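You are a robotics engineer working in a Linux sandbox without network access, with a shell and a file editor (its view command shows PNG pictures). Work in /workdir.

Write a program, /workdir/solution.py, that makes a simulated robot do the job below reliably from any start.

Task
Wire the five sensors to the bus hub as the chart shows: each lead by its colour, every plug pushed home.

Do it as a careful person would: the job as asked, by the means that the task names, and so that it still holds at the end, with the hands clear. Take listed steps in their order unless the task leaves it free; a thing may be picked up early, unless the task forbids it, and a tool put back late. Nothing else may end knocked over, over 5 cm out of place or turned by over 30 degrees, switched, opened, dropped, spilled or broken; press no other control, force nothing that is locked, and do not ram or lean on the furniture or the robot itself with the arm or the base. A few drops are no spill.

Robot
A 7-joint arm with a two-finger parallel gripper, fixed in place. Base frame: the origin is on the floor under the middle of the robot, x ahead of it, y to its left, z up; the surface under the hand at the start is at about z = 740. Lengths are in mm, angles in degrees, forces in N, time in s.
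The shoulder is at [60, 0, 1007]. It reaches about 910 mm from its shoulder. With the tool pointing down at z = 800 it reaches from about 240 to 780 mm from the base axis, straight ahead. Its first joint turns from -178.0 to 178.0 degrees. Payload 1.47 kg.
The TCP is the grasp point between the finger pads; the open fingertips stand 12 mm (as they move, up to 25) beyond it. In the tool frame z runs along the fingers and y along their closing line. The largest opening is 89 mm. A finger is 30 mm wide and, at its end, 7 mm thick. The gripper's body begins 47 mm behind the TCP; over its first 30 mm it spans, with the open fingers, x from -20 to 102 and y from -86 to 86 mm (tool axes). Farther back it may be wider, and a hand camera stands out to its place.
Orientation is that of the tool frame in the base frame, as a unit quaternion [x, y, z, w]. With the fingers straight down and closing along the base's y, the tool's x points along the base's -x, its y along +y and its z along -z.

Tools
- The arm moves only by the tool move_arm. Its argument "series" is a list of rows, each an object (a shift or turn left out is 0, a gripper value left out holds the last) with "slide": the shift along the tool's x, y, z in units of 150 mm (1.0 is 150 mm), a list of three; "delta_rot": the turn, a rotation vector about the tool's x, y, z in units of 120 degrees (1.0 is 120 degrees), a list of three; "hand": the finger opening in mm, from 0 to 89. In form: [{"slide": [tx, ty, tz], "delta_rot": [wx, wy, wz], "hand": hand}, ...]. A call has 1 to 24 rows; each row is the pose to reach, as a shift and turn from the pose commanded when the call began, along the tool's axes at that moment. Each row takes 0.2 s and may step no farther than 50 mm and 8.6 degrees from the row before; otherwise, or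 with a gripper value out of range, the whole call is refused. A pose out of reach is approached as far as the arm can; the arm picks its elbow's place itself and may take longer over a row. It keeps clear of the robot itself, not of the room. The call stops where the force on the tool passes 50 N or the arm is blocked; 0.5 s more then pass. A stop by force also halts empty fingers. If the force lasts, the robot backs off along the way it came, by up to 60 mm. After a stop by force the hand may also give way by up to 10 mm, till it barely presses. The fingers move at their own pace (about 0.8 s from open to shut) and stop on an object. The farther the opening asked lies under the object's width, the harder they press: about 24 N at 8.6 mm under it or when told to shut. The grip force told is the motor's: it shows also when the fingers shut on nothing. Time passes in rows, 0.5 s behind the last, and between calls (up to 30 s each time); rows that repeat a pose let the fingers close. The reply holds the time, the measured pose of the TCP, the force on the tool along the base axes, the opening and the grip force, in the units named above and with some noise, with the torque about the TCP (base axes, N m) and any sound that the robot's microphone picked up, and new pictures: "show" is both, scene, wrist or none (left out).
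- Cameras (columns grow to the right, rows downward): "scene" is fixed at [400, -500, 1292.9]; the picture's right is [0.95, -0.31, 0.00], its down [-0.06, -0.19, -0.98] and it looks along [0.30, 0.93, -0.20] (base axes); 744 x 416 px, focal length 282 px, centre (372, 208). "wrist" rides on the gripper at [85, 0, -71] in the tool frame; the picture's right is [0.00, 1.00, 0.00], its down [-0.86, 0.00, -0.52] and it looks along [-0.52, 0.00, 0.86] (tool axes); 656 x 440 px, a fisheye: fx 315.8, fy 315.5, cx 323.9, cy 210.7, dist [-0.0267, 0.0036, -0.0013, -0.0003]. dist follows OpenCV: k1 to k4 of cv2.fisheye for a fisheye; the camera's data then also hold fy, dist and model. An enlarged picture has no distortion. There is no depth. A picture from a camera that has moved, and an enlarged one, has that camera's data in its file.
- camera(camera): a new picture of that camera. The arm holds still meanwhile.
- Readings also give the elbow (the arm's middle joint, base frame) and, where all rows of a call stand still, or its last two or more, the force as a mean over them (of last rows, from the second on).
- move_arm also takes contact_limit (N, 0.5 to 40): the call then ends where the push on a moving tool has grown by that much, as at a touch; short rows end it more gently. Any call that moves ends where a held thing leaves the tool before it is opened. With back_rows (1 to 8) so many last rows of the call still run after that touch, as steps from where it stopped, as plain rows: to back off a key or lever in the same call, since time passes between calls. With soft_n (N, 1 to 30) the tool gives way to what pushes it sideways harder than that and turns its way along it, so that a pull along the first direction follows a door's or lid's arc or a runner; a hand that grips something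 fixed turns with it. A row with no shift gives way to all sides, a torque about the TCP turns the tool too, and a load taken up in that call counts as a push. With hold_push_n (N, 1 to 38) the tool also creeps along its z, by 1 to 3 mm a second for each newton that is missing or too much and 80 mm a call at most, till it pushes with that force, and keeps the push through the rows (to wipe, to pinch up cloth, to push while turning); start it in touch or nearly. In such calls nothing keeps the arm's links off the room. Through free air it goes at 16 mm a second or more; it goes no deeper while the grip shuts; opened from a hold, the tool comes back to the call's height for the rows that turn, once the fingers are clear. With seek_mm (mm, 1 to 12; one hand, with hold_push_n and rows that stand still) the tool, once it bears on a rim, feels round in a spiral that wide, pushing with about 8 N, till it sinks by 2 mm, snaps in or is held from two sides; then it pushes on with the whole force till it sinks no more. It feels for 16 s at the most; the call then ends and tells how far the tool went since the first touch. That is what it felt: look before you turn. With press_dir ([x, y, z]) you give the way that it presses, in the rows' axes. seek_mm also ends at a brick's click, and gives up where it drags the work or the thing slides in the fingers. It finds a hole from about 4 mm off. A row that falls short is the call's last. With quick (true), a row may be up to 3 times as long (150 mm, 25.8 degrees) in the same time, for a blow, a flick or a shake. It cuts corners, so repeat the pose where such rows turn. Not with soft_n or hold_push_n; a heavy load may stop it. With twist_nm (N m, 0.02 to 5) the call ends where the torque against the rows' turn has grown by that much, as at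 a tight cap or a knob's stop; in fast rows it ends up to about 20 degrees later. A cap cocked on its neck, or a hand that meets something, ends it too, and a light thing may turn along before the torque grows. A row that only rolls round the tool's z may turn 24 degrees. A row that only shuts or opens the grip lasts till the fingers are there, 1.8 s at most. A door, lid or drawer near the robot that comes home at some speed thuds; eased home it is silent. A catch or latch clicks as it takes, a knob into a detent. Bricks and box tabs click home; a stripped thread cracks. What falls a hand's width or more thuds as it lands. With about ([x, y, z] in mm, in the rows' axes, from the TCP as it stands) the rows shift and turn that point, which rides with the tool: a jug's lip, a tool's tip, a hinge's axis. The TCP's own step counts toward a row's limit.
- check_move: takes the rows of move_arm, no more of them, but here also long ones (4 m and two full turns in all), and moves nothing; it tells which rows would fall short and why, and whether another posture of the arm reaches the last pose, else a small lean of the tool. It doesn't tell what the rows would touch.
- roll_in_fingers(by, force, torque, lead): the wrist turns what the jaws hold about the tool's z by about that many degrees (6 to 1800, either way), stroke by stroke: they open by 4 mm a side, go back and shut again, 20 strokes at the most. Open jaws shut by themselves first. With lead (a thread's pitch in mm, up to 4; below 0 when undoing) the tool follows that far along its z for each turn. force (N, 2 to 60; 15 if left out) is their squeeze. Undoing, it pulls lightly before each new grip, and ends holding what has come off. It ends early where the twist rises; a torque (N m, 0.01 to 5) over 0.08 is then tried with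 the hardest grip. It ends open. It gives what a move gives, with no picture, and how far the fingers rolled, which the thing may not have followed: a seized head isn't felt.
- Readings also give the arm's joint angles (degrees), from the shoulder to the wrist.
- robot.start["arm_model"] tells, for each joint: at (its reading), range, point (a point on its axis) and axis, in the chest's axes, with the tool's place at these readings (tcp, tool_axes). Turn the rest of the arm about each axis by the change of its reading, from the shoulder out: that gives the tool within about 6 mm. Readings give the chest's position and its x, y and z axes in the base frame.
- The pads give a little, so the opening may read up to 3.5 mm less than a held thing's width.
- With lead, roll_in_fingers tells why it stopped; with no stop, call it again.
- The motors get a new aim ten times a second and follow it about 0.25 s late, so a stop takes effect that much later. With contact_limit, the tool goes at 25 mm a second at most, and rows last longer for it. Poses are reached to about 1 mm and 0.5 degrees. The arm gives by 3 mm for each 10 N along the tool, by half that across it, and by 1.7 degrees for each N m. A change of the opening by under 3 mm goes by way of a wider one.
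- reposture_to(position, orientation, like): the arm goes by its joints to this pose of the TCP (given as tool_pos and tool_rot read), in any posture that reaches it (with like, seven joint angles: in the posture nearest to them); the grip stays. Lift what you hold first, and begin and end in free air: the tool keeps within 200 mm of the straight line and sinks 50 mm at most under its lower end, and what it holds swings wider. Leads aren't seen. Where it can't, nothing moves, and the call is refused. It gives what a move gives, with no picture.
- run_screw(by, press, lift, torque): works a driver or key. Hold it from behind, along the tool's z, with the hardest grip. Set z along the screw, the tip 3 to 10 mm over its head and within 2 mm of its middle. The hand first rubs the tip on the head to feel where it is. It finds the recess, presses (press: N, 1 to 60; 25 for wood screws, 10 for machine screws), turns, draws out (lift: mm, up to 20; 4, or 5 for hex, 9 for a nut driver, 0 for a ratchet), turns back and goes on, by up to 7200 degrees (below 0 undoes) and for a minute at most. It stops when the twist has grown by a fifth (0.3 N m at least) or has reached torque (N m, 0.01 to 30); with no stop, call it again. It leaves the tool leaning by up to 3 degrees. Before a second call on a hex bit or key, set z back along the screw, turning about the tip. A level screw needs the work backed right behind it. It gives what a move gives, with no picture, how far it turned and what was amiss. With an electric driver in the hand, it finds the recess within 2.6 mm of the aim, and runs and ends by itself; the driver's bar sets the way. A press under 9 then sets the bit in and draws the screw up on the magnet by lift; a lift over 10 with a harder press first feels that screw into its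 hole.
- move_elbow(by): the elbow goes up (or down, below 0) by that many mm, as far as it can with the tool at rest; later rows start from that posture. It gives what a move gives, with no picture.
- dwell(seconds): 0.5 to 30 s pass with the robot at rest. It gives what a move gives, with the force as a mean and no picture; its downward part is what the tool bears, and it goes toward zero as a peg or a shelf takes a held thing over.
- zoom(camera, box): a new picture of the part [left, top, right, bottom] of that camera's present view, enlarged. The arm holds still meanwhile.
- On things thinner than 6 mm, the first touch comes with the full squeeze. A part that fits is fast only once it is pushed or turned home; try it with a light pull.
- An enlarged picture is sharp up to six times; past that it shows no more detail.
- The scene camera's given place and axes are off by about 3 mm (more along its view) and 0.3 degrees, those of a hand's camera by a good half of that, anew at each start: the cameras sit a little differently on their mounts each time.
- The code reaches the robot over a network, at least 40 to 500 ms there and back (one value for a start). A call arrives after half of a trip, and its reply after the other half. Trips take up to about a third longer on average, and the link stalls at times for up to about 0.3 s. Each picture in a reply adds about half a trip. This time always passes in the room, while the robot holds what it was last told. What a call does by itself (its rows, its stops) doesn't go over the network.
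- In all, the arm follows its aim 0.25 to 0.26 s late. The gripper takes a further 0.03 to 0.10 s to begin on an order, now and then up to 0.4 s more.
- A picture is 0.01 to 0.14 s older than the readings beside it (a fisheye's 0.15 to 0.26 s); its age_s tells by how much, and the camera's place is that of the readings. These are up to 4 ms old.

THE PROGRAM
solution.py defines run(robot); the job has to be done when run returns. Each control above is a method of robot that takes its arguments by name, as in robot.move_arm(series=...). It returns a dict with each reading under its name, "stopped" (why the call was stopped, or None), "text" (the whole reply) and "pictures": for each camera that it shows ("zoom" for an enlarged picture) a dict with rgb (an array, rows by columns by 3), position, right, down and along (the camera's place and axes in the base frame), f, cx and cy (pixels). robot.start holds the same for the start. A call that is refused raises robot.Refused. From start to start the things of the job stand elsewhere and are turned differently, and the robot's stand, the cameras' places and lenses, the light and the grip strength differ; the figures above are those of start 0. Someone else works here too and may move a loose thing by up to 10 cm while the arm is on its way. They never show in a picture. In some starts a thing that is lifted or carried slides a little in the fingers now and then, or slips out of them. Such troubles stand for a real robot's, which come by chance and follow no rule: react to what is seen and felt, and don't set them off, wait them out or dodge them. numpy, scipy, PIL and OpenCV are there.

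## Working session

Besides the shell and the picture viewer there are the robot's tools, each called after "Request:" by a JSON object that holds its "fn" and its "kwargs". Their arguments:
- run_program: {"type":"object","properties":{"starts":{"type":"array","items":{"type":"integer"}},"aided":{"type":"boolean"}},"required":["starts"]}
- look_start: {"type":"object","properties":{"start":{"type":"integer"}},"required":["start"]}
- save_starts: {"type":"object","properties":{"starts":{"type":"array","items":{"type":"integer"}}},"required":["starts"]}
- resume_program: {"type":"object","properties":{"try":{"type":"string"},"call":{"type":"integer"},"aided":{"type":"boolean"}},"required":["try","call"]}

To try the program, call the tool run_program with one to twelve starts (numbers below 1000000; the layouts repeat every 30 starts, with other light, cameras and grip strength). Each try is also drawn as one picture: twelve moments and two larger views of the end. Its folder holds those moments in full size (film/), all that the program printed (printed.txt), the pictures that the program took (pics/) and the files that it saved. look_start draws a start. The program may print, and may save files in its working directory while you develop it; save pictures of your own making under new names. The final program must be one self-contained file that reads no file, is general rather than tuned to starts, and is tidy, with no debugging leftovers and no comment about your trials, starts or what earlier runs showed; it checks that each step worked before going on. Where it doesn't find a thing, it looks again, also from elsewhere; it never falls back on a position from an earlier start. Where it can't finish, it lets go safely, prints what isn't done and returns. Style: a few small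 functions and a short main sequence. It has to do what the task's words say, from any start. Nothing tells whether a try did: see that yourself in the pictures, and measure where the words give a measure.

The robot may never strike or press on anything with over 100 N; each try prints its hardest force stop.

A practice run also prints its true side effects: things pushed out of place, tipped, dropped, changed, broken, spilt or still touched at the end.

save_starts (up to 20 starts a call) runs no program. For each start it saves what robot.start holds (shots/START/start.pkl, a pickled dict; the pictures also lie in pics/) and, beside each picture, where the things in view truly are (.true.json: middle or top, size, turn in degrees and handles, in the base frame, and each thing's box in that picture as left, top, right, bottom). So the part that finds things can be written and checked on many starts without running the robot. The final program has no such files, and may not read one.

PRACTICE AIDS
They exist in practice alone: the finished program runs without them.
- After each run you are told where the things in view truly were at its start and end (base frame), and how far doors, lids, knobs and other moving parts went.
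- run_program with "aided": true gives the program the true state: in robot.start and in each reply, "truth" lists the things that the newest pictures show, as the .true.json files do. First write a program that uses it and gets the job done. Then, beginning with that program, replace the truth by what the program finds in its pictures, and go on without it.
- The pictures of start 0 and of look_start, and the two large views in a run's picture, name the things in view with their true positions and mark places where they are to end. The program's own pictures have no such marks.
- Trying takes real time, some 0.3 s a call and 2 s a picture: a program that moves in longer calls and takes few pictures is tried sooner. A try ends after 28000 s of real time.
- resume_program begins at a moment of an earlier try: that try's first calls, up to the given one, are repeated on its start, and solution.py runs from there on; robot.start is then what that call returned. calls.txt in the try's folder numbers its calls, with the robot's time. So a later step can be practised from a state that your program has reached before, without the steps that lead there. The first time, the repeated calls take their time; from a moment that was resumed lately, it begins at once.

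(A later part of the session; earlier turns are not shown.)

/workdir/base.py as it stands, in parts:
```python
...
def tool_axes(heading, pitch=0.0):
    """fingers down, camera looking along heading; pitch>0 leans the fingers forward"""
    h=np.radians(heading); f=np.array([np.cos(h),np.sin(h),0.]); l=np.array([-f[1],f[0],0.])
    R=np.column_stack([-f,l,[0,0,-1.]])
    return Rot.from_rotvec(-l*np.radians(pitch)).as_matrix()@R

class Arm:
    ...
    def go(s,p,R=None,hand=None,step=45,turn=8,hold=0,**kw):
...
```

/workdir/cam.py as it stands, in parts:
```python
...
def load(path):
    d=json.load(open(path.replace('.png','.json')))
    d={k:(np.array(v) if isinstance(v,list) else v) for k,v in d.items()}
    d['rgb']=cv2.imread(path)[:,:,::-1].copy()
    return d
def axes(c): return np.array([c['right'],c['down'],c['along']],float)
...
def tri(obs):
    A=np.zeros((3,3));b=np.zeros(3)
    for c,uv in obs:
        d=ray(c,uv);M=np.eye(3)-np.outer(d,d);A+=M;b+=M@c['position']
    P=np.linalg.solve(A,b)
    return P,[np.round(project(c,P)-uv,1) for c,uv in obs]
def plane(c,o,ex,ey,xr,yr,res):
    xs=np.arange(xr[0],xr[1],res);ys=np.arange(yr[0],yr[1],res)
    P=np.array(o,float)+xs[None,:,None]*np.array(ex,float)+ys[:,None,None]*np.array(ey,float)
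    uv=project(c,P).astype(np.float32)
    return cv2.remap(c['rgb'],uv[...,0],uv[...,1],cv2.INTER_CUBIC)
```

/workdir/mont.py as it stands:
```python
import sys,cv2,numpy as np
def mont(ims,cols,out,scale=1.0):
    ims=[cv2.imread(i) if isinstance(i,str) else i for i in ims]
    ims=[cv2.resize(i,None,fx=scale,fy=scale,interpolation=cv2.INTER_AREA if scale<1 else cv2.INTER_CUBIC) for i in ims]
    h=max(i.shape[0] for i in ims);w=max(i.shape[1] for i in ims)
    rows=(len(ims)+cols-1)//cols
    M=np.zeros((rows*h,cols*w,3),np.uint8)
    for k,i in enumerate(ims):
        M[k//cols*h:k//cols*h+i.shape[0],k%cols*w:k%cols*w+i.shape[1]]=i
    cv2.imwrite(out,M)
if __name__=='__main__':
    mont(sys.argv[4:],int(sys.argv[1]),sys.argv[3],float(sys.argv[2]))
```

View /workdir/v/a.png

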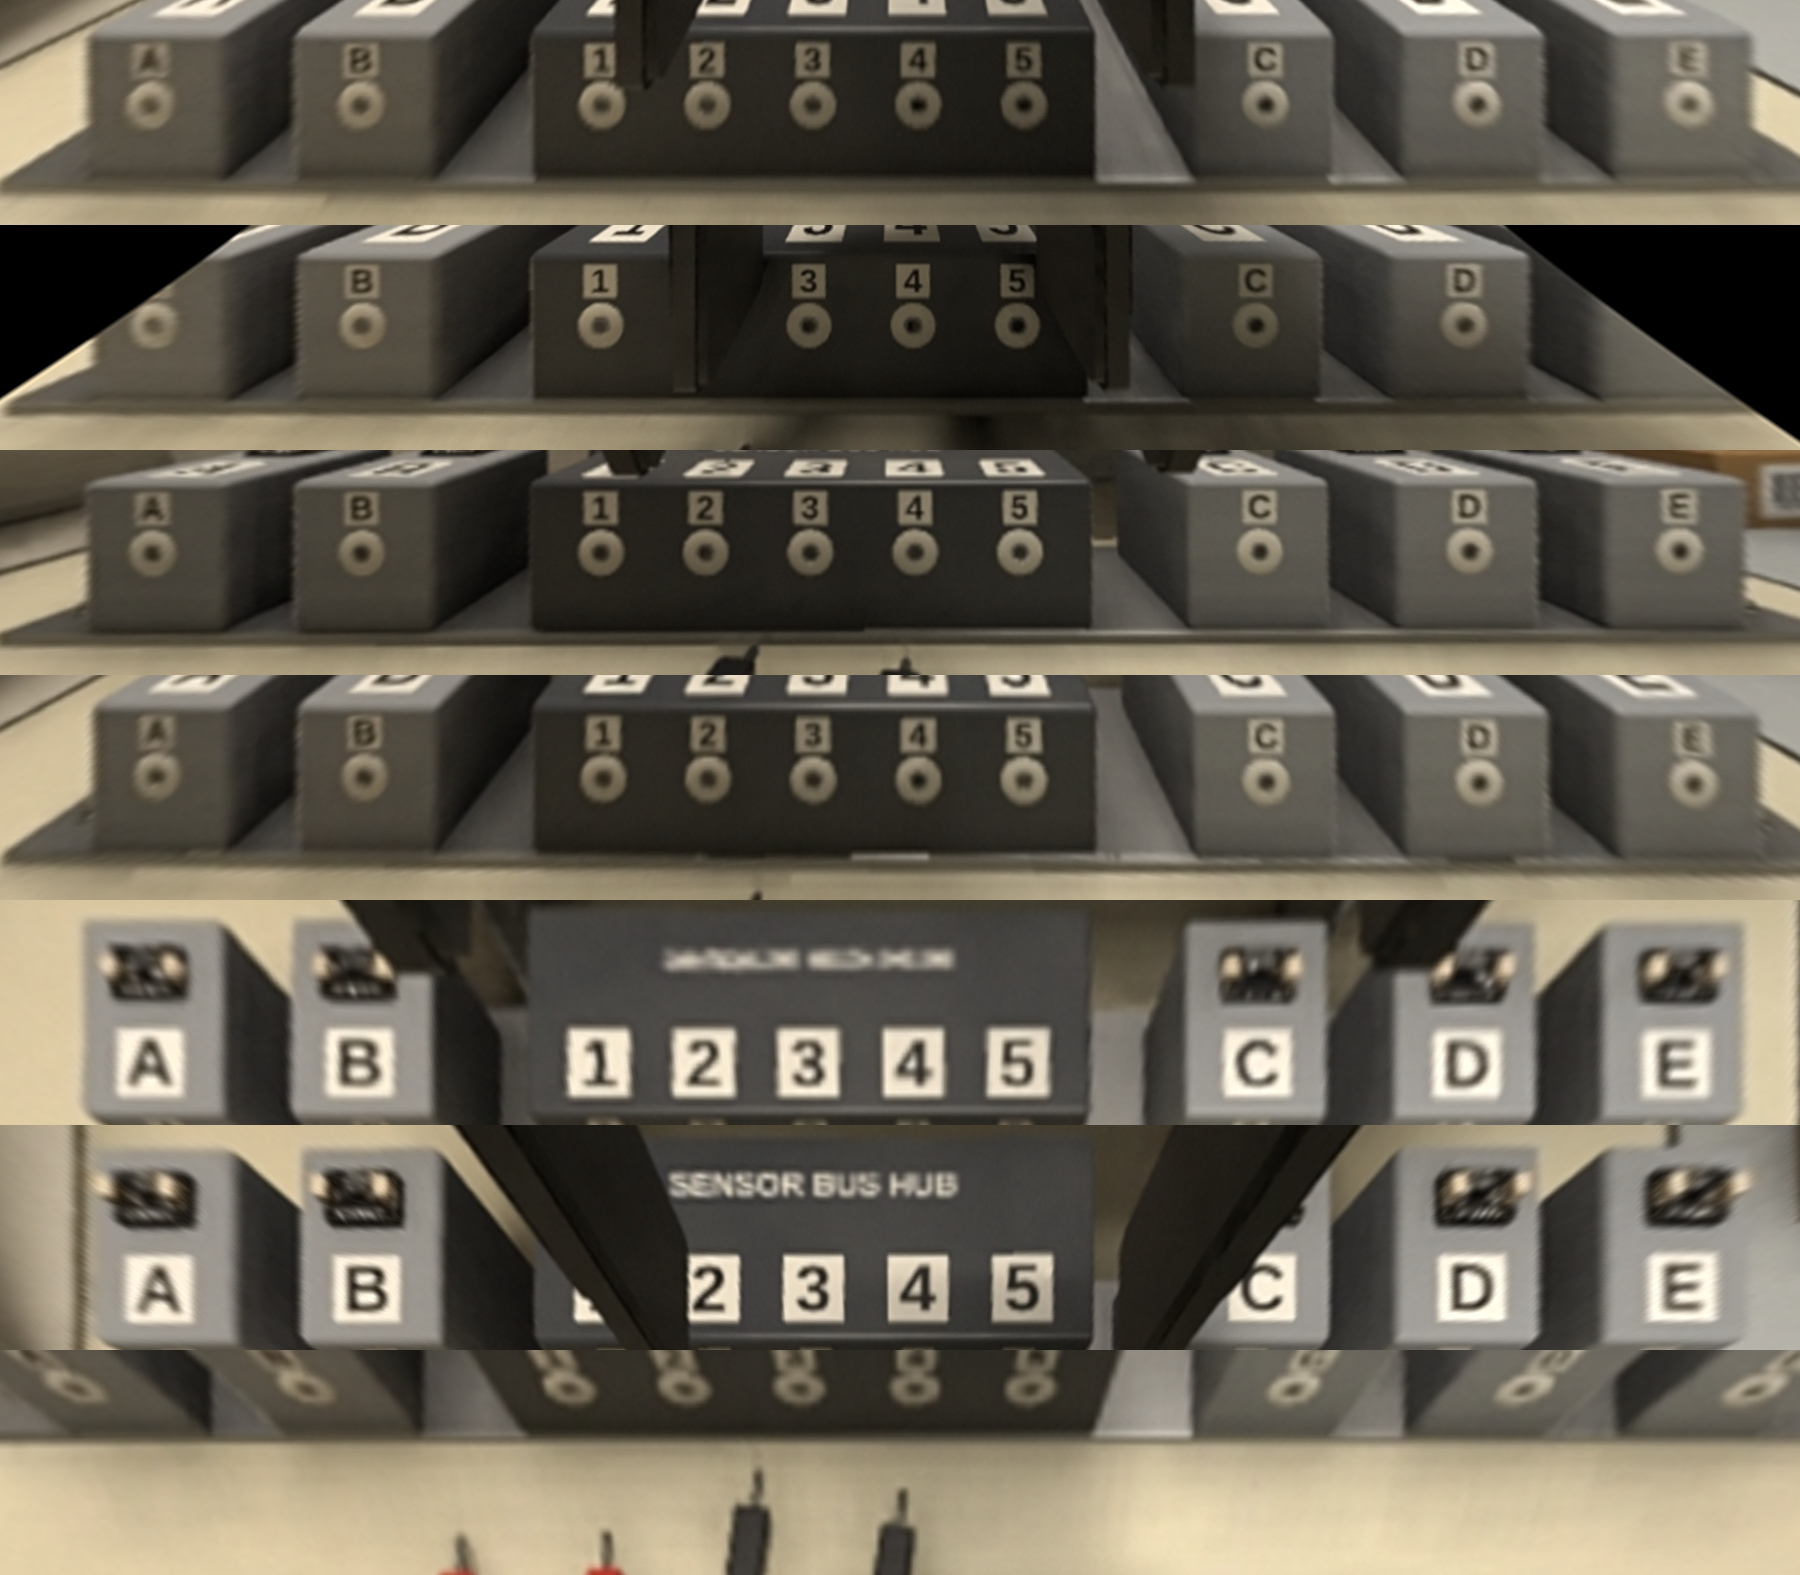

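```bash
cd /workdir; cat > ex2.py <<'E'
import time
def run(robot):
    a=Arm(robot)
    out=[]
    def snap(r,n=''):
        print(n,r.get('t'),r.get('tool_pos'),np.round(a.p,1),r.get('ft_force'),r.get('opening'),r.get('grasp_force'),r['stopped'],r.get('joint angles'),[l for l in r['text'].split('\n') if l.split(':')[0] not in('t','tool_pos','tool_rot','ft_force','ft_torque','opening','grasp_force','joint angles','elbow','chest position','chest axes','mean force') and not l.startswith('joints')], flush=True); out.append(r)
        if 'truth' in r: print('    ',[(t['centre'],t.get('yaw'),t.get('tilt')) for t in r['truth'] if t['name']=='black plug'])
    snap(a.go([470,100,820],tool_axes(0),hand=12,hold=3))
    snap(a.go([470,100,772],hold=3))
    snap(a.go([470,100,755],contact_limit=4,step=2),'touch12')
    snap(a.go([470,100,775],hand=28,hold=4))
    snap(a.go([470,100,755],contact_limit=4,step=2),'touch28')
    snap(a.go([470,100,800],hold=2))
    h=-8; f=np.array([np.cos(np.radians(h)),np.sin(np.radians(h)),0])
    c=np.array([547,131,746.])
    g=c-f*11
    snap(a.go([g[0],g[1],810],tool_axes(h),hold=3,show='wrist'),'above')
    snap(a.go([g[0],g[1],767],hold=3,step=15,show='wrist'),'down')
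    snap(a.go(a.p,hand=0,hold=3,show='wrist'),'closed')
    snap(robot.zoom(camera='wrist',box=[244,170,404,330]))
    snap(a.go([g[0],g[1],820],step=20,hold=3,show='both'),'lift')
    snap(robot.zoom(camera='wrist',box=[244,170,404,330]))
    snap(a.go([540,90,793],tool_axes(0),step=20,hold=3,show='both'),'front')
    snap(robot.zoom(camera='wrist',box=[244,170,404,330]))
    snap(a.go([550,90,793],tool_axes(0),step=20,hold=3),'front')
    snap(robot.zoom(camera='wrist',box=[244,170,404,330]))
    for x in range(552,574,2):
        snap(a.go([x,90,793],hold=2,contact_limit=15),'push')
        if a.last['stopped']: break
    snap(robot.zoom(camera='wrist',box=[244,170,404,330]))
    snap(robot.camera(camera='wrist'))
    pickle.dump(out,open('ex.pkl','wb'))
E
cat base.py ex2.py > solution.py
```

```text
(no output)
```

Request:
{"fn": "run_program", "kwargs": {"starts": [3], "aided": true}}

```text
start 3: the program ran to its end; ended at 36 s after 29 calls; force stops 0; side effects: tr black lead b is still touched; picture: runs/005_start3/film.png
truly, at the start (base frame, mm): red lead middle [405.0, 246.0, 742.0]; red plug middle [532.0, 274.0, 746.0], turned -88.0 degrees; red plug middle [533.0, 226.0, 746.0], turned -88.0 degrees; yellow lead middle [310.0, -38.0, 742.0]; yellow plug middle [439.0, -48.0, 746.0], turned -105.0 degrees; yellow plug middle [427.0, -94.0, 746.0], turned -105.0 degrees; green lead middle [348.0, 41.0, 742.0]; green plug middle [475.0, 70.0, 746.0], turned -88.0 degrees; green plug middle [476.0, 22.0, 746.0], turned -88.0 degrees; blue lead middle [378.0, 380.0, 742.0]; blue plug middle [507.0, 395.0, 746.0], turned -94.0 degrees; blue plug middle [504.0, 347.0, 746.0], turned -94.0 degrees; black lead middle [424.0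, 172.0, 742.0]; black plug middle [554.0, 179.0, 746.0], turned -98.0 degrees; black plug middle [547.0, 131.0, 746.0], turned -98.0 degrees
truly, at the end (base frame, mm): red lead middle [405.0, 246.0, 742.0]; red plug middle [532.0, 274.0, 746.0], turned -88.0 degrees; red plug middle [533.0, 226.0, 746.0], turned -88.0 degrees; yellow lead middle [310.0, -38.0, 742.0]; yellow plug middle [439.0, -48.0, 746.0], turned -105.0 degrees; yellow plug middle [427.0, -94.0, 746.0], turned -105.0 degrees; green lead middle [348.0, 40.0, 742.0]; green plug middle [475.0, 67.0, 746.0], turned -90.0 degrees; green plug middle [476.0, 22.0, 746.0], turned -88.0 degrees; blue lead middle [378.0, 380.0, 742.0]; blue plug middle [504.0, 347.0, 746.0], turned -94.0 degrees; black lead middle [441.0, 131.0, 749.0]; black plug middle [554.0, 179.0, 746.0], turned -97.0 degrees; black plug middle [578.0, 90.0, 772.0], turned -90.0 degrees
8.0, 90), ([563.0, 89.0, 772.0], -90.0, 90)]
push 24.2 [552.5, 89.6, 791.5] [554.  90. 793.] [-0.3, 1.3, -0.2] 11.9 28.0 None [133.2, -40.5, -118.4, 118.1, -47.2, 50.8, -138.0] []
     [([554.0, 179.0, 746.0], -98.0, 90), ([565.0, 90.0, 772.0], -90.0, 90)]
push 25.4 [553.5, 90.0, 792.0] [556.  90. 793.] [-0.6, -0.6, -1.3] 11.9 28.0 None [133.4, -40.6, -118.4, 117.8, -47.1, 51.1, -138.0] []
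     [([554.0, 179.0, 746.0], -98.0, 90), ([566.0, 90.0, 772.0], -90.0, 90)]
push 26.6 [555.0, 90.1, 792.0] [558.  90. 793.] [-1.9, 0.5, -0.2] 11.9 28.3 None [133.6, -40.9, -118.6, 117.4, -47.1, 51.3, -138.2] []
     [([554.0, 179.0, 746.0], -98.0, 90), ([568.0, 90.0, 772.0], -90.0, 90)]
push 27.8 [558.2, 90.0, 792.2] [560.  90. 793.] [-1.5, -0.7, 0.9] 11.9 27.9 None [134.1, -41.2, -118.8, 116.7, -47.3, 51.6, -138.2] []
     [([554.0, 179.0, 746.0], -97.0, 90), ([571.0, 90.0, 772.0], -90.0, 90)]
push 29.0 [558.7, 90.0, 792.3] [562.  90. 793.] [-3.8, 0.4, -1.9] 11.9 27.8 None [134.2, -41.4, -118.8, 116.4, -47.1, 51.9, -138.4] []
     [([554.0, 179.0, 746.0], -97.0, 90), ([571.0, 90.0, 772.0], -90.0, 90)]
push 30.3 [560.6, 90.2, 791.9] [564.  90. 793.] [-9.2, 0.2, 2.3] 11.9 28.2 None [134.6, -41.7, -119.0, 115.8, -47.2, 52.3, -138.4] []
     [([554.0, 179.0, 746.0], -97.0, 90), ([573.0, 90.0, 772.0], -90.0, 90)]
push 31.5 [561.4, 90.2, 792.1] [566.  90. 793.] [-11.3, -0.7, 3.7] 11.9 28.1 None [134.8, -41.9, -119.1, 115.5, -47.2, 52.6, -138.5] []
     [([554.0, 179.0, 746.0], -97.0, 90), ([574.0, 90.0, 772.0], -90.0, 90)]
push 32.7 [564.1, 90.2, 791.9] [568.  90. 793.] [-7.8, -1.4, 2.0] 11.9 28.1 None [135.1, -42.2, -119.3, 114.9, -47.3, 52.7, -138.6] ['heard: snap']
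     [([554.0, 179.0, 746.0], -97.0, 90), ([577.0, 90.0, 772.0], -90.0, 90)]
push 34.0 [565.3, 90.0, 792.1] [570.  90. 793.] [-8.7, -0.9, 0.3] 11.9 28.3 None [135.2, -42.5, -119.3, 114.6, -47.2, 53.0, -138.8] []
     [([554.0, 179.0, 746.0], -97.0, 90), ([578.0, 90.0, 772.0], -90.0, 90)]
push 35.2 [565.4, 90.1, 792.1] [572.  90. 793.] [-11.8, -1.5, 2.8] 11.9 27.9 None [135.3, -42.5, -119.3, 114.4, -47.2, 53.2, -138.7] []
     [([554.0, 179.0, 746.0], -97.0, 90), ([578.0, 90.0, 772.0], -90.0, 89)]
 None None [572.  90. 793.] None None None None None ['3.79 times; it has an f, cx and cy of its own']
     [([554.0, 179.0, 746.0], -97.0, 90), ([578.0, 90.0, 772.0], -90.0, 89)]
 None None [572.  90. 793.] None None None None None ['taken']
     [([554.0, 179.0, 746.0], -97.0, 90), ([578.0, 90.0, 772.0], -90.0, 89)]
```

```bash
cd /workdir; d=$(ls -d runs/* | tail -1); cat $d/printed.txt;  python3 mont.py 4 0.75 v/w.png $(ls $d/pics/*[tm].png | tail -n +2)
```

```text
 2.2 [475.9, 104.6, 822.3] [470. 100. 820.] [0.2, -0.4, 0.7] 11.9 0.0 None [117.1, -28.8, -101.9, 133.9, -39.9, 47.2, -136.8] []
     [([554.0, 179.0, 746.0], -98.0, 90), ([547.0, 131.0, 746.0], -98.0, 90)]
 3.8 [474.0, 102.9, 772.3] [470. 100. 772.] [0.8, 0.6, -1.3] 11.9 0.1 None [126.2, -33.1, -114.0, 134.6, -48.5, 41.7, -131.5] []
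     [([554.0, 179.0, 746.0], -98.0, 90), ([547.0, 131.0, 746.0], -98.0, 90)]
touch12 5.6 [471.3, 101.5, 765.4] [471.3 101.5 765.4] [-0.5, 0.3, -0.1] 12.5 0.3 stopped in row 6: the force on the tool changed by as much as was asked; the commanded pose now lies on the row's line, as far along as the tool got [126.9, -33.7, -115.2, 135.1, -49.9, 40.9, -130.6] ["stopped in row 6: the force on the tool changed by as much as was asked; the commanded pose now lies on the row's line, as far along as the tool got"]
     [([554.0, 179.0, 746.0], -98.0, 90), ([547.0, 131.0, 746.0], -98.0, 90)]
 7.2 [469.5, 99.4, 774.5] [470. 100. 775.] [0.5, -1.0, -0.3] 27.8 0.1 None [124.4, -32.5, -112.6, 135.7, -48.3, 41.6, -131.8] []
     [([554.0, 179.0, 746.0], -98.0, 90), ([547.0, 131.0, 746.0], -98.0, 90)]
touch28 9.0 [469.3, 98.5, 769.2] [469.3  98.5 769.2] [-0.6, 0.5, -0.2] 28.5 0.1 stopped in row 6: the force on the tool changed by as much as was asked; the commanded pose now lies on the row's line, as far along as the tool got [125.2, -33.1, -113.8, 135.7, -49.4, 41.2, -131.1] ["stopped in row 6: the force on the tool changed by as much as was asked; the commanded pose now lies on the row's line, as far along as the tool got"]
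     [([554.0, 179.0, 746.0], -98.0, 90), ([547.0, 131.0, 746.0], -98.0, 90)]
 10.2 [470.1, 100.3, 796.0] [470. 100. 800.] [0.0, -0.2, 0.2] 28.1 0.1 None [119.9, -31.0, -106.8, 135.6, -44.9, 44.2, -133.9] []
     [([554.0, 179.0, 746.0], -98.0, 90), ([547.0, 131.0, 746.0], -98.0, 90)]
above 11.8 [533.4, 132.9, 809.4] [536.1 132.5 810. ] [-0.2, -0.1, 0.1] 28.1 0.0 None [136.0, -36.6, -116.1, 120.2, -43.4, 50.8, -126.9] []
     [([554.0, 179.0, 746.0], -98.0, 90), ([547.0, 131.0, 746.0], -98.0, 90)]
down 13.7 [534.4, 132.5, 766.0] [536.1 132.5 767. ] [0.2, -1.2, -0.6] 28.1 0.1 None [140.2, -41.5, -122.0, 120.0, -49.6, 47.2, -123.3] []
     [([554.0, 179.0, 746.0], -98.0, 90), ([547.0, 131.0, 746.0], -98.0, 90)]
closed 15.6 [534.4, 132.5, 766.0] [536.1 132.5 767. ] [-0.3, 0.9, 0.1] 11.9 27.8 None [140.2, -41.5, -122.0, 120.0, -49.6, 47.2, -123.3] []
     [([554.0, 179.0, 746.0], -98.0, 90), ([547.0, 131.0, 746.0], -98.0, 90)]
 None None [536.1 132.5 767. ] None None None None None ['3.79 times; it has an f, cx and cy of its own']
     [([554.0, 179.0, 746.0], -98.0, 90), ([547.0, 131.0, 746.0], -98.0, 90)]
lift 17.7 [534.5, 130.6, 818.7] [536.1 132.5 820. ] [-1.4, 0.6, 0.7] 11.9 27.1 None [134.7, -35.9, -114.6, 120.0, -42.4, 51.9, -127.7] []
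     [([554.0, 179.0, 746.0], -98.0, 90), ([547.0, 129.0, 799.0], -98.0, 90)]
 None None [536.1 132.5 820. ] None None None None None ['3.79 times; it has an f, cx and cy of its own']
     [([554.0, 179.0, 746.0], -98.0, 90), ([547.0, 129.0, 799.0], -98.0, 90)]
front 19.8 [537.9, 87.6, 791.9] [540.  90. 793.] [0.5, 0.3, -0.6] 11.9 28.0 None [130.2, -39.3, -116.3, 121.5, -47.7, 49.9, -137.1] []
     [([554.0, 179.0, 746.0], -98.0, 90), ([551.0, 87.0, 772.0], -90.0, 90)]
 None None [540.  90. 793.] None None None None None ['3.79 times; it has an f, cx and cy of its own']
     [([554.0, 179.0, 746.0], -98.0, 90), ([551.0, 87.0, 772.0], -90.0, 90)]
front 21.6 [548.4, 88.2, 791.0] [550.  90. 793.] [-0.9, -0.7, 0.2] 11.9 27.6 None [131.9, -40.7, -117.3, 119.0, -48.1, 50.9, -137.3] []
     [([554.0, 179.0, 746.0], -98.0, 90), ([561.0, 88.0, 771.0], -90.0, 90)]
 None None [550.  90. 793.] None None None None None ['3.79 times; it has an f, cx and cy of its own']
     [([554.0, 179.0, 746.0], -98.0, 90), ([561.0, 88.0, 771.0], -90.0, 90)]
push 22.9 [550.5, 88.8, 791.5] [552.  90. 793.] [-1.3, 0.3, -0.1] 11.9 28.3 None [132.9, -40.2, -118.3, 118.6, -47.1, 50.6, -138.0] []
     [([554.0, 179.0, 746.0], -98.0, 90), ([563.0, 89.0, 772.0], -90.0, 90)]
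push 24.2 [552.5, 89.6, 791.5] [554.  90. 793.] [-0.3, 1.3, -0.2] 11.9 28.0 None [133.2, -40.5, -118.4, 118.1, -47.2, 50.8, -138.0] []
     [([554.0, 179.0, 746.0], -98.0, 90), ([565.0, 90.0, 772.0], -90.0, 90)]
push 25.4 [553.5, 90.0, 792.0] [556.  90. 793.] [-0.6, -0.6, -1.3] 11.9 28.0 None [133.4, -40.6, -118.4, 117.8, -47.1, 51.1, -138.0] []
     [([554.0, 179.0, 746.0], -98.0, 90), ([566.0, 90.0, 772.0], -90.0, 90)]
push 26.6 [555.0, 90.1, 792.0] [558.  90. 793.] [-1.9, 0.5, -0.2] 11.9 28.3 None [133.6, -40.9, -118.6, 117.4, -47.1, 51.3, -138.2] []
     [([554.0, 179.0, 746.0], -98.0, 90), ([568.0, 90.0, 772.0], -90.0, 90)]
push 27.8 [558.2, 90.0, 792.2] [560.  90. 793.] [-1.5, -0.7, 0.9] 11.9 27.9 None [134.1, -41.2, -118.8, 116.7, -47.3, 51.6, -138.2] []
     [([554.0, 179.0, 746.0], -97.0, 90), ([571.0, 90.0, 772.0], -90.0, 90)]
push 29.0 [558.7, 90.0, 792.3] [562.  90. 793.] [-3.8, 0.4, -1.9] 11.9 27.8 None [134.2, -41.4, -118.8, 116.4, -47.1, 51.9, -138.4] []
     [([554.0, 179.0, 746.0], -97.0, 90), ([571.0, 90.0, 772.0], -90.0, 90)]
push 30.3 [560.6, 90.2, 791.9] [564.  90. 793.] [-9.2, 0.2, 2.3] 11.9 28.2 None [134.6, -41.7, -119.0, 115.8, -47.2, 52.3, -138.4] []
     [([554.0, 179.0, 746.0], -97.0, 90), ([573.0, 90.0, 772.0], -90.0, 90)]
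push 31.5 [561.4, 90.2, 792.1] [566.  90. 793.] [-11.3, -0.7, 3.7] 11.9 28.1 None [134.8, -41.9, -119.1, 115.5, -47.2, 52.6, -138.5] []
     [([554.0, 179.0, 746.0], -97.0, 90), ([574.0, 90.0, 772.0], -90.0, 90)]
push 32.7 [564.1, 90.2, 791.9] [568.  90. 793.] [-7.8, -1.4, 2.0] 11.9 28.1 None [135.1, -42.2, -119.3, 114.9, -47.3, 52.7, -138.6] ['heard: snap']
     [([554.0, 179.0, 746.0], -97.0, 90), ([577.0, 90.0, 772.0], -90.0, 90)]
push 34.0 [565.3, 90.0, 792.1] [570.  90. 793.] [-8.7, -0.9, 0.3] 11.9 28.3 None [135.2, -42.5, -119.3, 114.6, -47.2, 53.0, -138.8] []
     [([554.0, 179.0, 746.0], -97.0, 90), ([578.0, 90.0, 772.0], -90.0, 90)]
push 35.2 [565.4, 90.1, 792.1] [572.  90. 793.] [-11.8, -1.5, 2.8] 11.9 27.9 None [135.3, -42.5, -119.3, 114.4, -47.2, 53.2, -138.7] []
     [([554.0, 179.0, 746.0], -97.0, 90), ([578.0, 90.0, 772.0], -90.0, 89)]
 None None [572.  90. 793.] None None None None None ['3.79 times; it has an f, cx and cy of its own']
     [([554.0, 179.0, 746.0], -97.0, 90), ([578.0, 90.0, 772.0], -90.0, 89)]
 None None [572.  90. 793.] None None None None None ['taken']
     [([554.0, 179.0, 746.0], -97.0, 90), ([578.0, 90.0, 772.0], -90.0, 89)]
```

View /workdir/v/w.png

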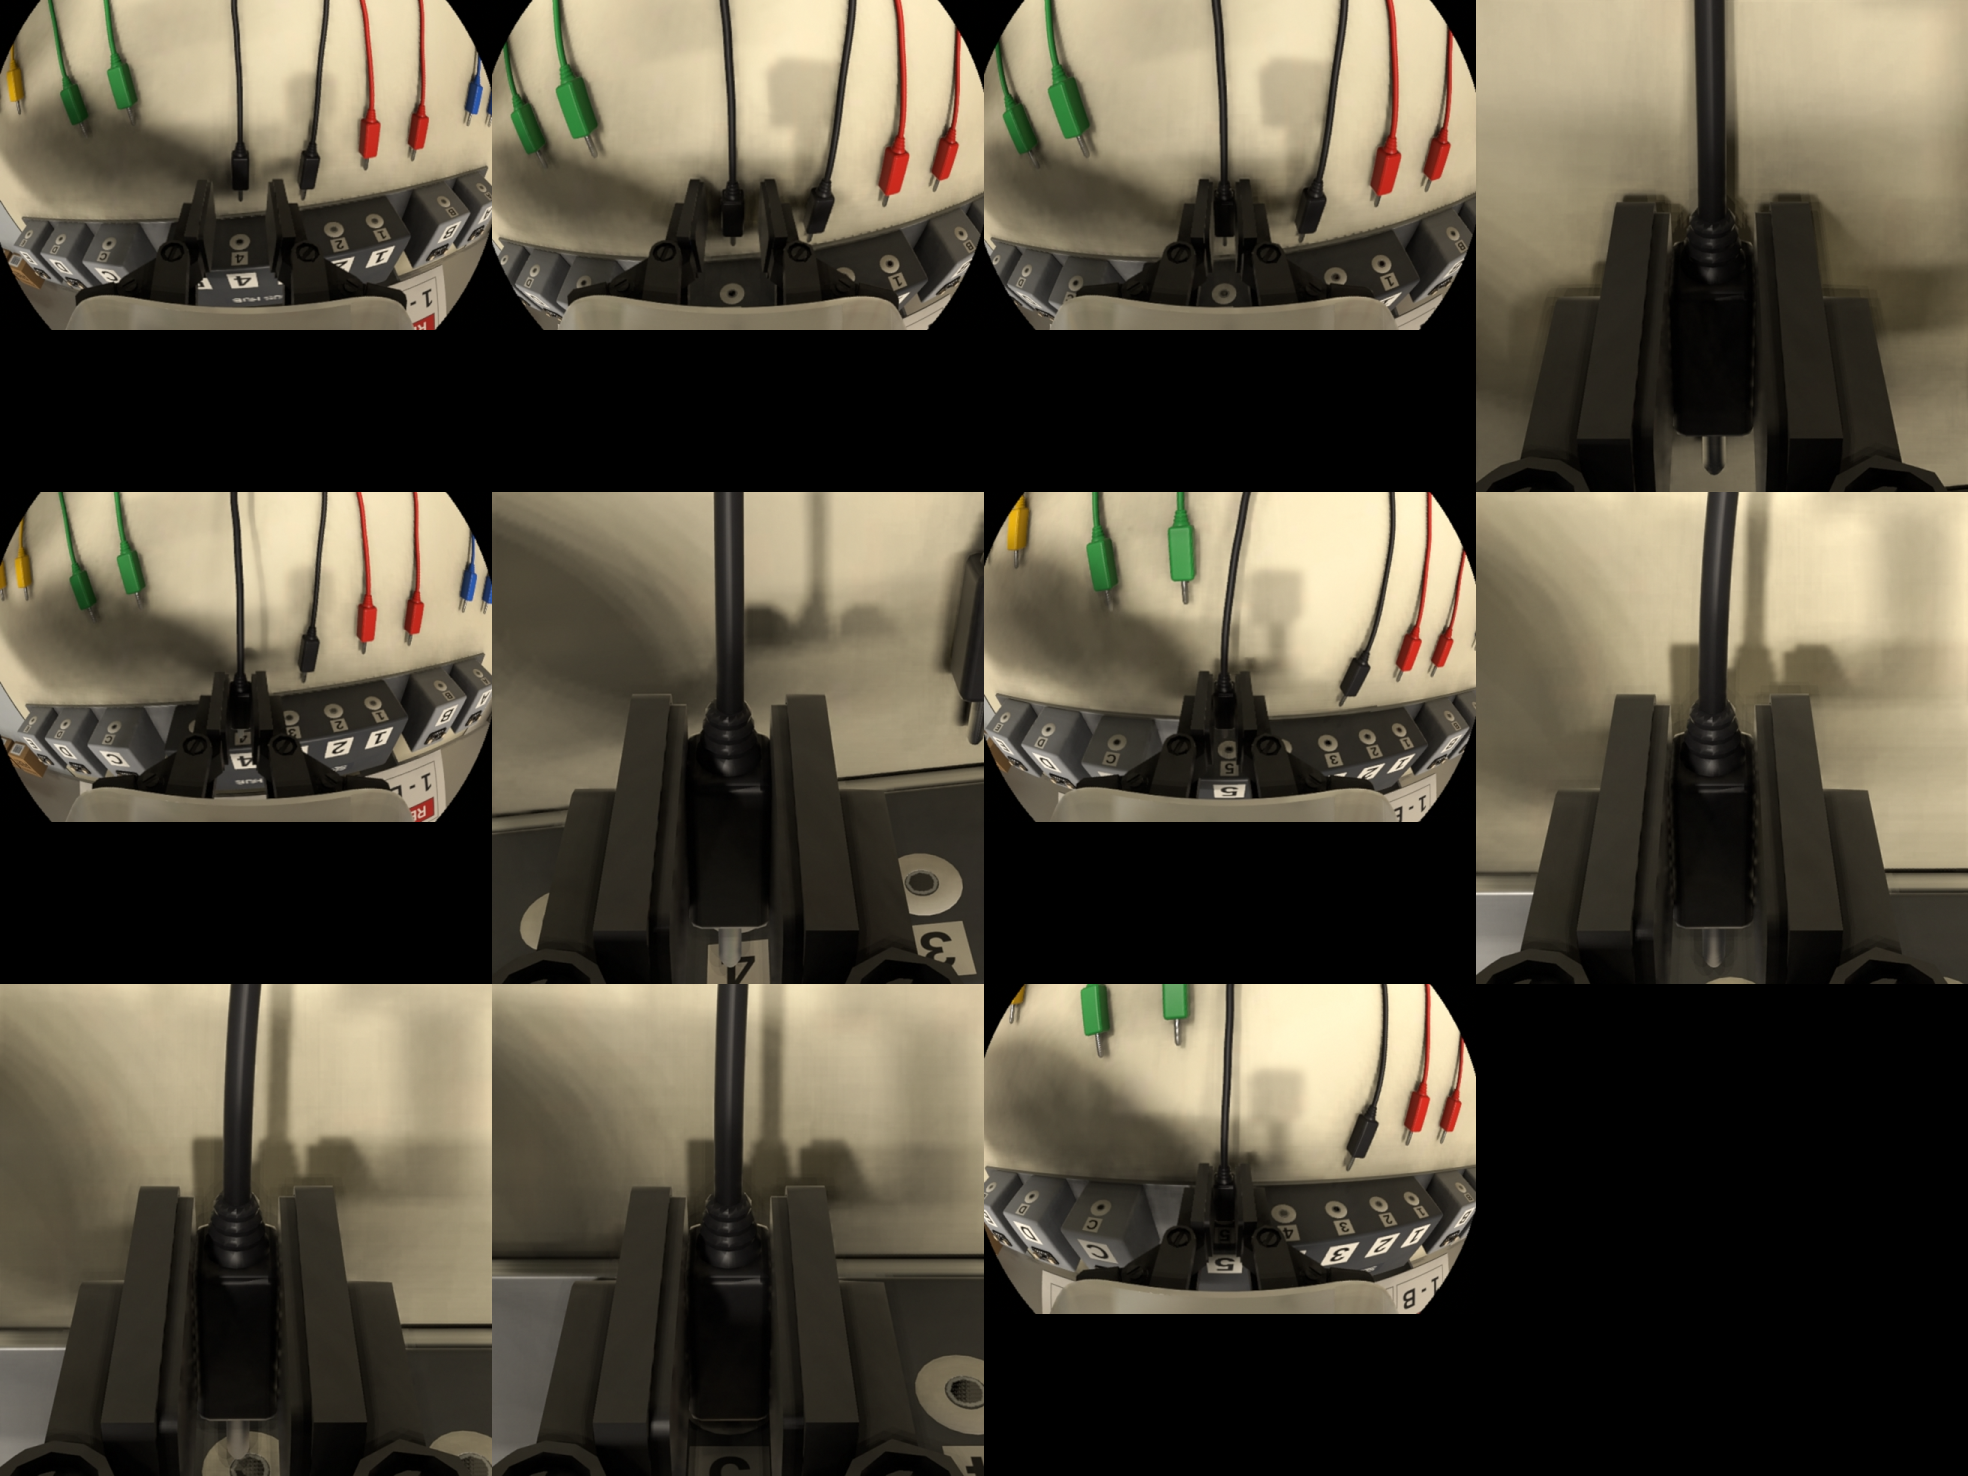

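```bash
cd /workdir; python3 - <<'E'
from cam import *
from mont import mont
import pickle
from scipy.spatial.transform import Rotation as Rot
ims=[]
for i in range(12):
    s=pickle.load(open(f'shots/{i}/start.pkl','rb')); c=s['pictures']['wrist']
    R=np.array(s['arm_model']['tool_axes']).T
    print(i,np.round(R.T@(c['position']-s['tool_pos']),1),np.round(axes(c)@R,4).tolist(),s['opening'],c['cx'],c['cy'],c['f'])
    g=(np.clip(c['rgb']/255.,0,1)**0.5*255).astype(np.uint8)
    a=np.hstack([g[245:375,100:230],g[245:375,420:550]])[:,:,::-1]
    a=cv2.resize(a,None,fx=2.5,fy=2.5,interpolation=cv2.INTER_CUBIC)
    for x in (25*2.5,92*2.5,160*2.5,230*2.5): cv2.line(a,(int(x),0),(int(x),400),(0,0,255),1)
    for y in (12*2.5,110*2.5): cv2.line(a,(0,int(y)),(800,int(y)),(0,0,255),1)
    ims.append(a)
mont(ims,3,'v/a.png')
E
```

```text
0 [ 84.7  -1.1 -71.1] [[-0.0001, 1.0, 0.0003], [-0.856, 0.0, -0.5169], [-0.5169, -0.0004, 0.856]] 88.6 323.9 210.7 315.8
1 [ 84.9   1.3 -70.9] [[-0.0005, 1.0, 0.0001], [-0.8563, -0.0003, -0.5166], [-0.5166, -0.0003, 0.8563]] 88.9 323.9 210.7 315.8
2 [ 86.1  -0.  -70.8] [[-0.0001, 1.0, 0.0008], [-0.8568, 0.0004, -0.5157], [-0.5157, -0.0007, 0.8568]] 88.6 323.9 210.7 315.8
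3 [ 84.9   1.1 -70.8] [[-0.0006, 1.0, -0.0006], [-0.8557, -0.0009, -0.5176], [-0.5176, 0.0004, 0.8557]] 88.8 323.9 210.7 315.8
4 [ 84.    0.3 -71.1] [[-0.0007, 1.0, -0.0002], [-0.8568, -0.0007, -0.5156], [-0.5156, -0.0002, 0.8568]] 88.7 323.9 210.7 315.8
5 [ 85.    1.1 -70.8] [[0.0002, 1.0, 0.0004], [-0.8561, 0.0004, -0.5167], [-0.5167, -0.0003, 0.8561]] 88.7 323.9 210.7 315.8
6 [ 86.1  -0.9 -70.9] [[-0.0003, 1.0, -0.0025], [-0.856, -0.0016, -0.5169], [-0.5169, 0.002, 0.856]] 88.8 323.9 210.7 315.8
7 [ 84.6   1.1 -70.8] [[0.0001, 1.0, -0.001], [-0.8559, -0.0005, -0.5171], [-0.5171, 0.0009, 0.8559]] 89.2 323.9 210.7 315.8
8 [ 85.3  -1.  -70.9] [[0.0002, 1.0, 0.0013], [-0.8557, 0.0009, -0.5174], [-0.5174, -0.001, 0.8557]] 88.9 323.9 210.7 315.8
9 [ 84.2  -0.7 -70.9] [[-0.0016, 1.0, 0.0011], [-0.8554, -0.0009, -0.5181], [-0.5181, -0.0018, 0.8554]] 88.8 323.9 210.7 315.8
10 [ 83.9   0.7 -70.8] [[-0.0018, 1.0, 0.0013], [-0.8565, -0.0009, -0.5161], [-0.5161, -0.0021, 0.8565]] 88.3 323.9 210.7 315.8
11 [ 84.   -0.7 -70.7] [[0.0004, 1.0, 0.0001], [-0.8553, 0.0004, -0.5181], [-0.5181, 0.0002, 0.8553]] 88.8 323.9 210.7 315.8
```

View /workdir/v/a.png

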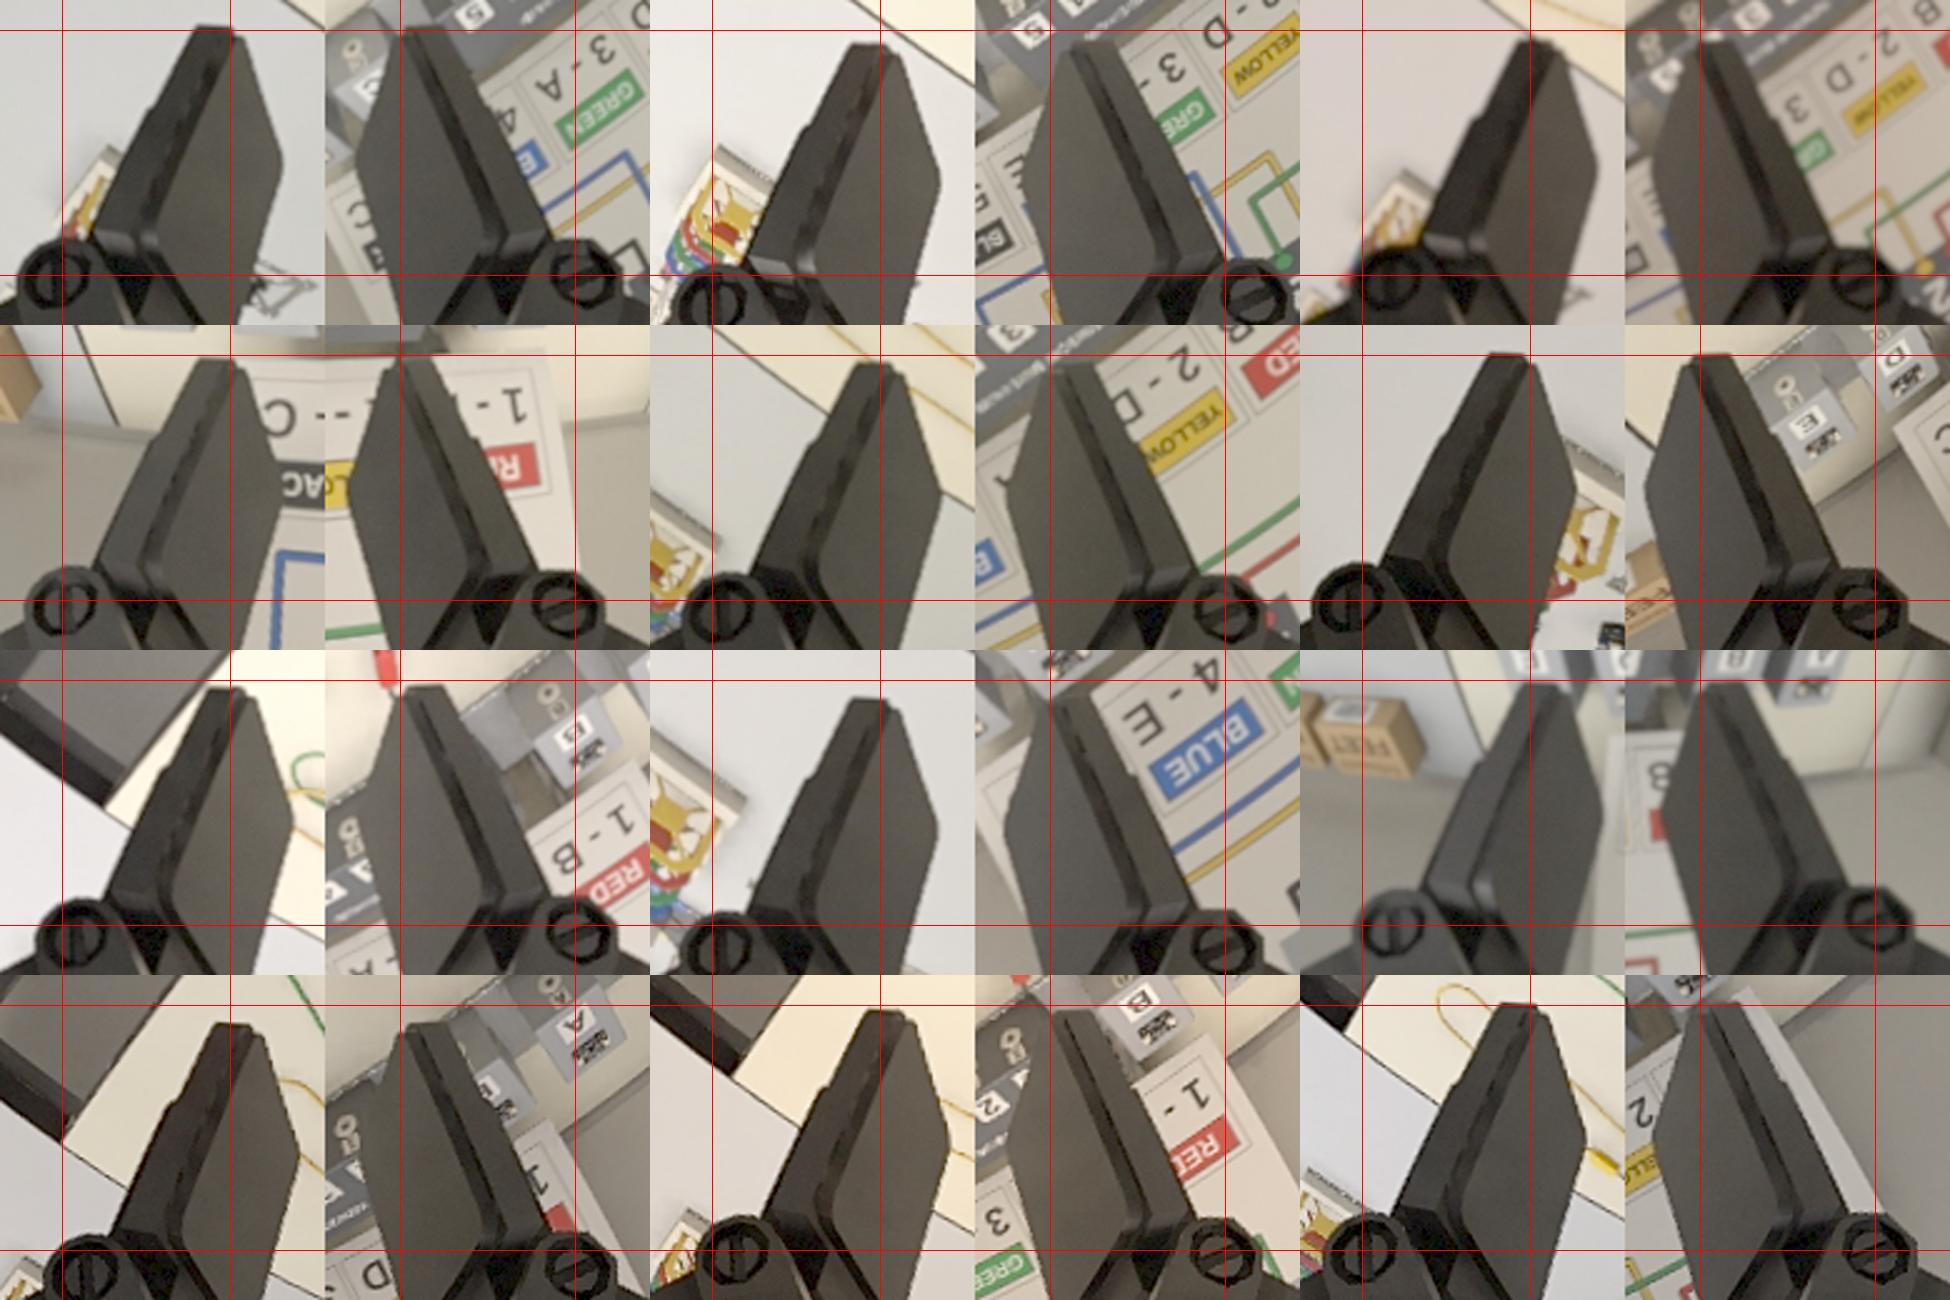

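```bash
cd /workdir; cat > t_rail.py <<'E'
from cam import *
from mont import mont
import pickle,time
PORTS=dict(zip('AB12345CDE',(-220,-150,-70,-35,0,35,70,150,220,290)))
def frame(h):
    h=np.radians(h); return np.array([np.cos(h),np.sin(h),0.]),np.array([np.sin(h),-np.cos(h),0.])
def tpl(res):
    s=np.arange(-240,310,res)[None,:]; d=np.arange(-16,18,res)[:,None]
    t=np.full((d.size,s.size),0.3,np.float32)
    t[:,(abs(s)<92)[0]]=0.2
    for n,x in PORTS.items():
        if n.isalpha(): t[:,(abs(s-x)<23)[0]]=0.5
        t[(abs(s-x)<11)&(abs(d)<11)]=0.85
    return t
def hp(g,res): return cv2.GaussianBlur(g,(0,0),2.5/res)-cv2.GaussianBlur(g,(0,0),12/res)
def find(c):
    res=2.5; T=hp(tpl(res),res); best=[]
    az=np.degrees(np.arctan2(c['position'][1],c['position'][0]+100))
    g=dict(c,rgb=np.log(c['rgb'].mean(2).astype(np.float32)+30))
    for h in np.arange(az-70,az+70,1.5):
        f,r=frame(h)
        im=hp(plane(g,[0,0,796],r,f,(-700,700),(300,850),res),res)
        m=cv2.matchTemplate(im,T,cv2.TM_CCORR)/np.sqrt(cv2.matchTemplate(im*im,np.ones_like(T),cv2.TM_CCORR).clip(0)+T.size*0.002)/np.linalg.norm(T)
        _,v,_,(x,y)=cv2.minMaxLoc(m)
        best.append((v,h,r*(-700+x*res+240)+f*(300+y*res+16-16.5)))
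    best.sort(key=lambda b:-b[0])
    return best[0],next(b for b in best if np.linalg.norm(b[2]-best[0][2])>20)[0]
if __name__=='__main__':
  for i in range(30):
    c=pickle.load(open(f'shots/{i}/start.pkl','rb'))['pictures']['wrist']
    t=time.time();(v,h,p),v2=find(c);f,r=frame(h)
    print(i,round(v,2),round(v2,2),round(h,1),p.round(),round(p@f),round(p@r),round(time.time()-t,1))
E
python3 t_rail.py
```

```text
0 0.57 0.38 43.4 [367. 594.   0.] 674 -180 2.8
1 0.58 0.38 47.1 [370. 601.   0.] 692 -138 2.8
2 0.49 0.42 42.6 [402. 559.   0.] 674 -140 2.6
3 0.58 0.36 0.6 [583. 158.   0.] 584 -153 2.7
4 0.59 0.42 47.1 [441. 456.   0.] 634 12 2.9
5 0.43 0.39 45.1 [535. 529.   0.] 752 5 3.3
6 0.44 0.42 48.3 [586. 432.   0.] 712 150 3.4
7 0.56 0.43 46.6 [441. 528.   0.] 687 -43 3.1
8 0.6 0.42 1.1 [581.  58.   0.] 582 -47 2.8
9 0.51 0.35 47.2 [444. 454.   0.] 634 18 2.9
10 0.52 0.39 47.2 [335. 561.   0.] 640 -135 3.7
11 0.55 0.39 46.5 [333. 558.   0.] 634 -143 3.4
12 0.49 0.37 48.0 [406. 559.   0.] 687 -73 3.8
13 0.59 0.4 46.9 [477. 491.   0.] 684 13 4.8
14 0.58 0.42 43.3 [336. 565.   0.] 632 -180 3.7
15 0.46 0.39 46.7 [337. 554.   0.] 634 -135 3.6
16 0.46 0.42 45.5 [445. 470.   0.] 647 -13 3.7
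17 0.6 0.41 46.7 [407. 491.   0.] 637 -40 3.6
18 0.53 0.42 46.4 [405. 494.   0.] 637 -48 3.7
19 0.55 0.38 46.2 [365. 522.   0.] 630 -97 4.2
20 0.59 0.41 1.4 [586. 159.   0.] 590 -145 4.2
21 0.6 0.39 46.8 [439. 527.   0.] 684 -40 4.0
22 0.53 0.41 46.9 [439. 451.   0.] 630 12 4.4
23 0.51 0.41 46.9 [337. 557.   0.] 637 -135 4.5
24 0.4 0.4 20.8 [180. 384.   0.] 304 -295 4.1
25 0.49 0.38 47.0 [408. 555.   0.] 685 -80 4.1
26 0.53 0.38 43.2 [374. 529.   0.] 635 -130 4.0
27 0.6 0.36 46.2 [337. 556.   0.] 634 -143 4.0
28 0.6 0.36 -1.2 [585. 158.   0.] 582 -170 3.9
29 0.54 0.42 42.6 [373. 594.   0.] 677 -185 4.2
```

```bash
cd /workdir; python3 - <<'E'
from cam import *
from mont import mont
d='runs/004_start3/pics/'
w=[load(d+f'00{i}_wrist.png') for i in (1,6,8,9)]
k=1968/1659
def m(x,y,c,r): return (x*k-656*c,y*k-656*r)
for n,obs in {'bottom-black corner':[(w[1],m(101,1346,0,2)),(w[2],m(1217,1263,2,2))],
 'bottom-red corner':[(w[1],m(437,1342,0,2)),(w[2],m(1522,1262,2,2))],
 'blue bend':[(w[0],m(823,309,1,0)),(w[1],m(268,1422,0,2)),(w[2],m(1372,1342,2,2))],
 'green bend':[(w[0],m(841,334,1,0)),(w[1],m(285,1444,0,2)),(w[2],m(1390,1367,2,2))],
 }.items(): print(n,*tri(obs))
E
```

```text
bottom-black corner [635.24459129 -59.47931431 814.48169559] [array([-4.2, -0.6]), array([3.8, 0.8])]
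bottom-red corner [641.78984152 308.5329615  807.88023631] [array([-3.4,  1. ]), array([ 3. , -1.1])]
blue bend [717.33345363 125.25619078 883.75028844] [array([-1., -0.]), array([-1.1,  0. ]), array([ 2.1, -0. ])]
green bend [733.86154237 147.8078213  914.82384963] [array([-2.2, -0.4]), array([ 0.5, -0.5]), array([1.8, 1. ])]
```

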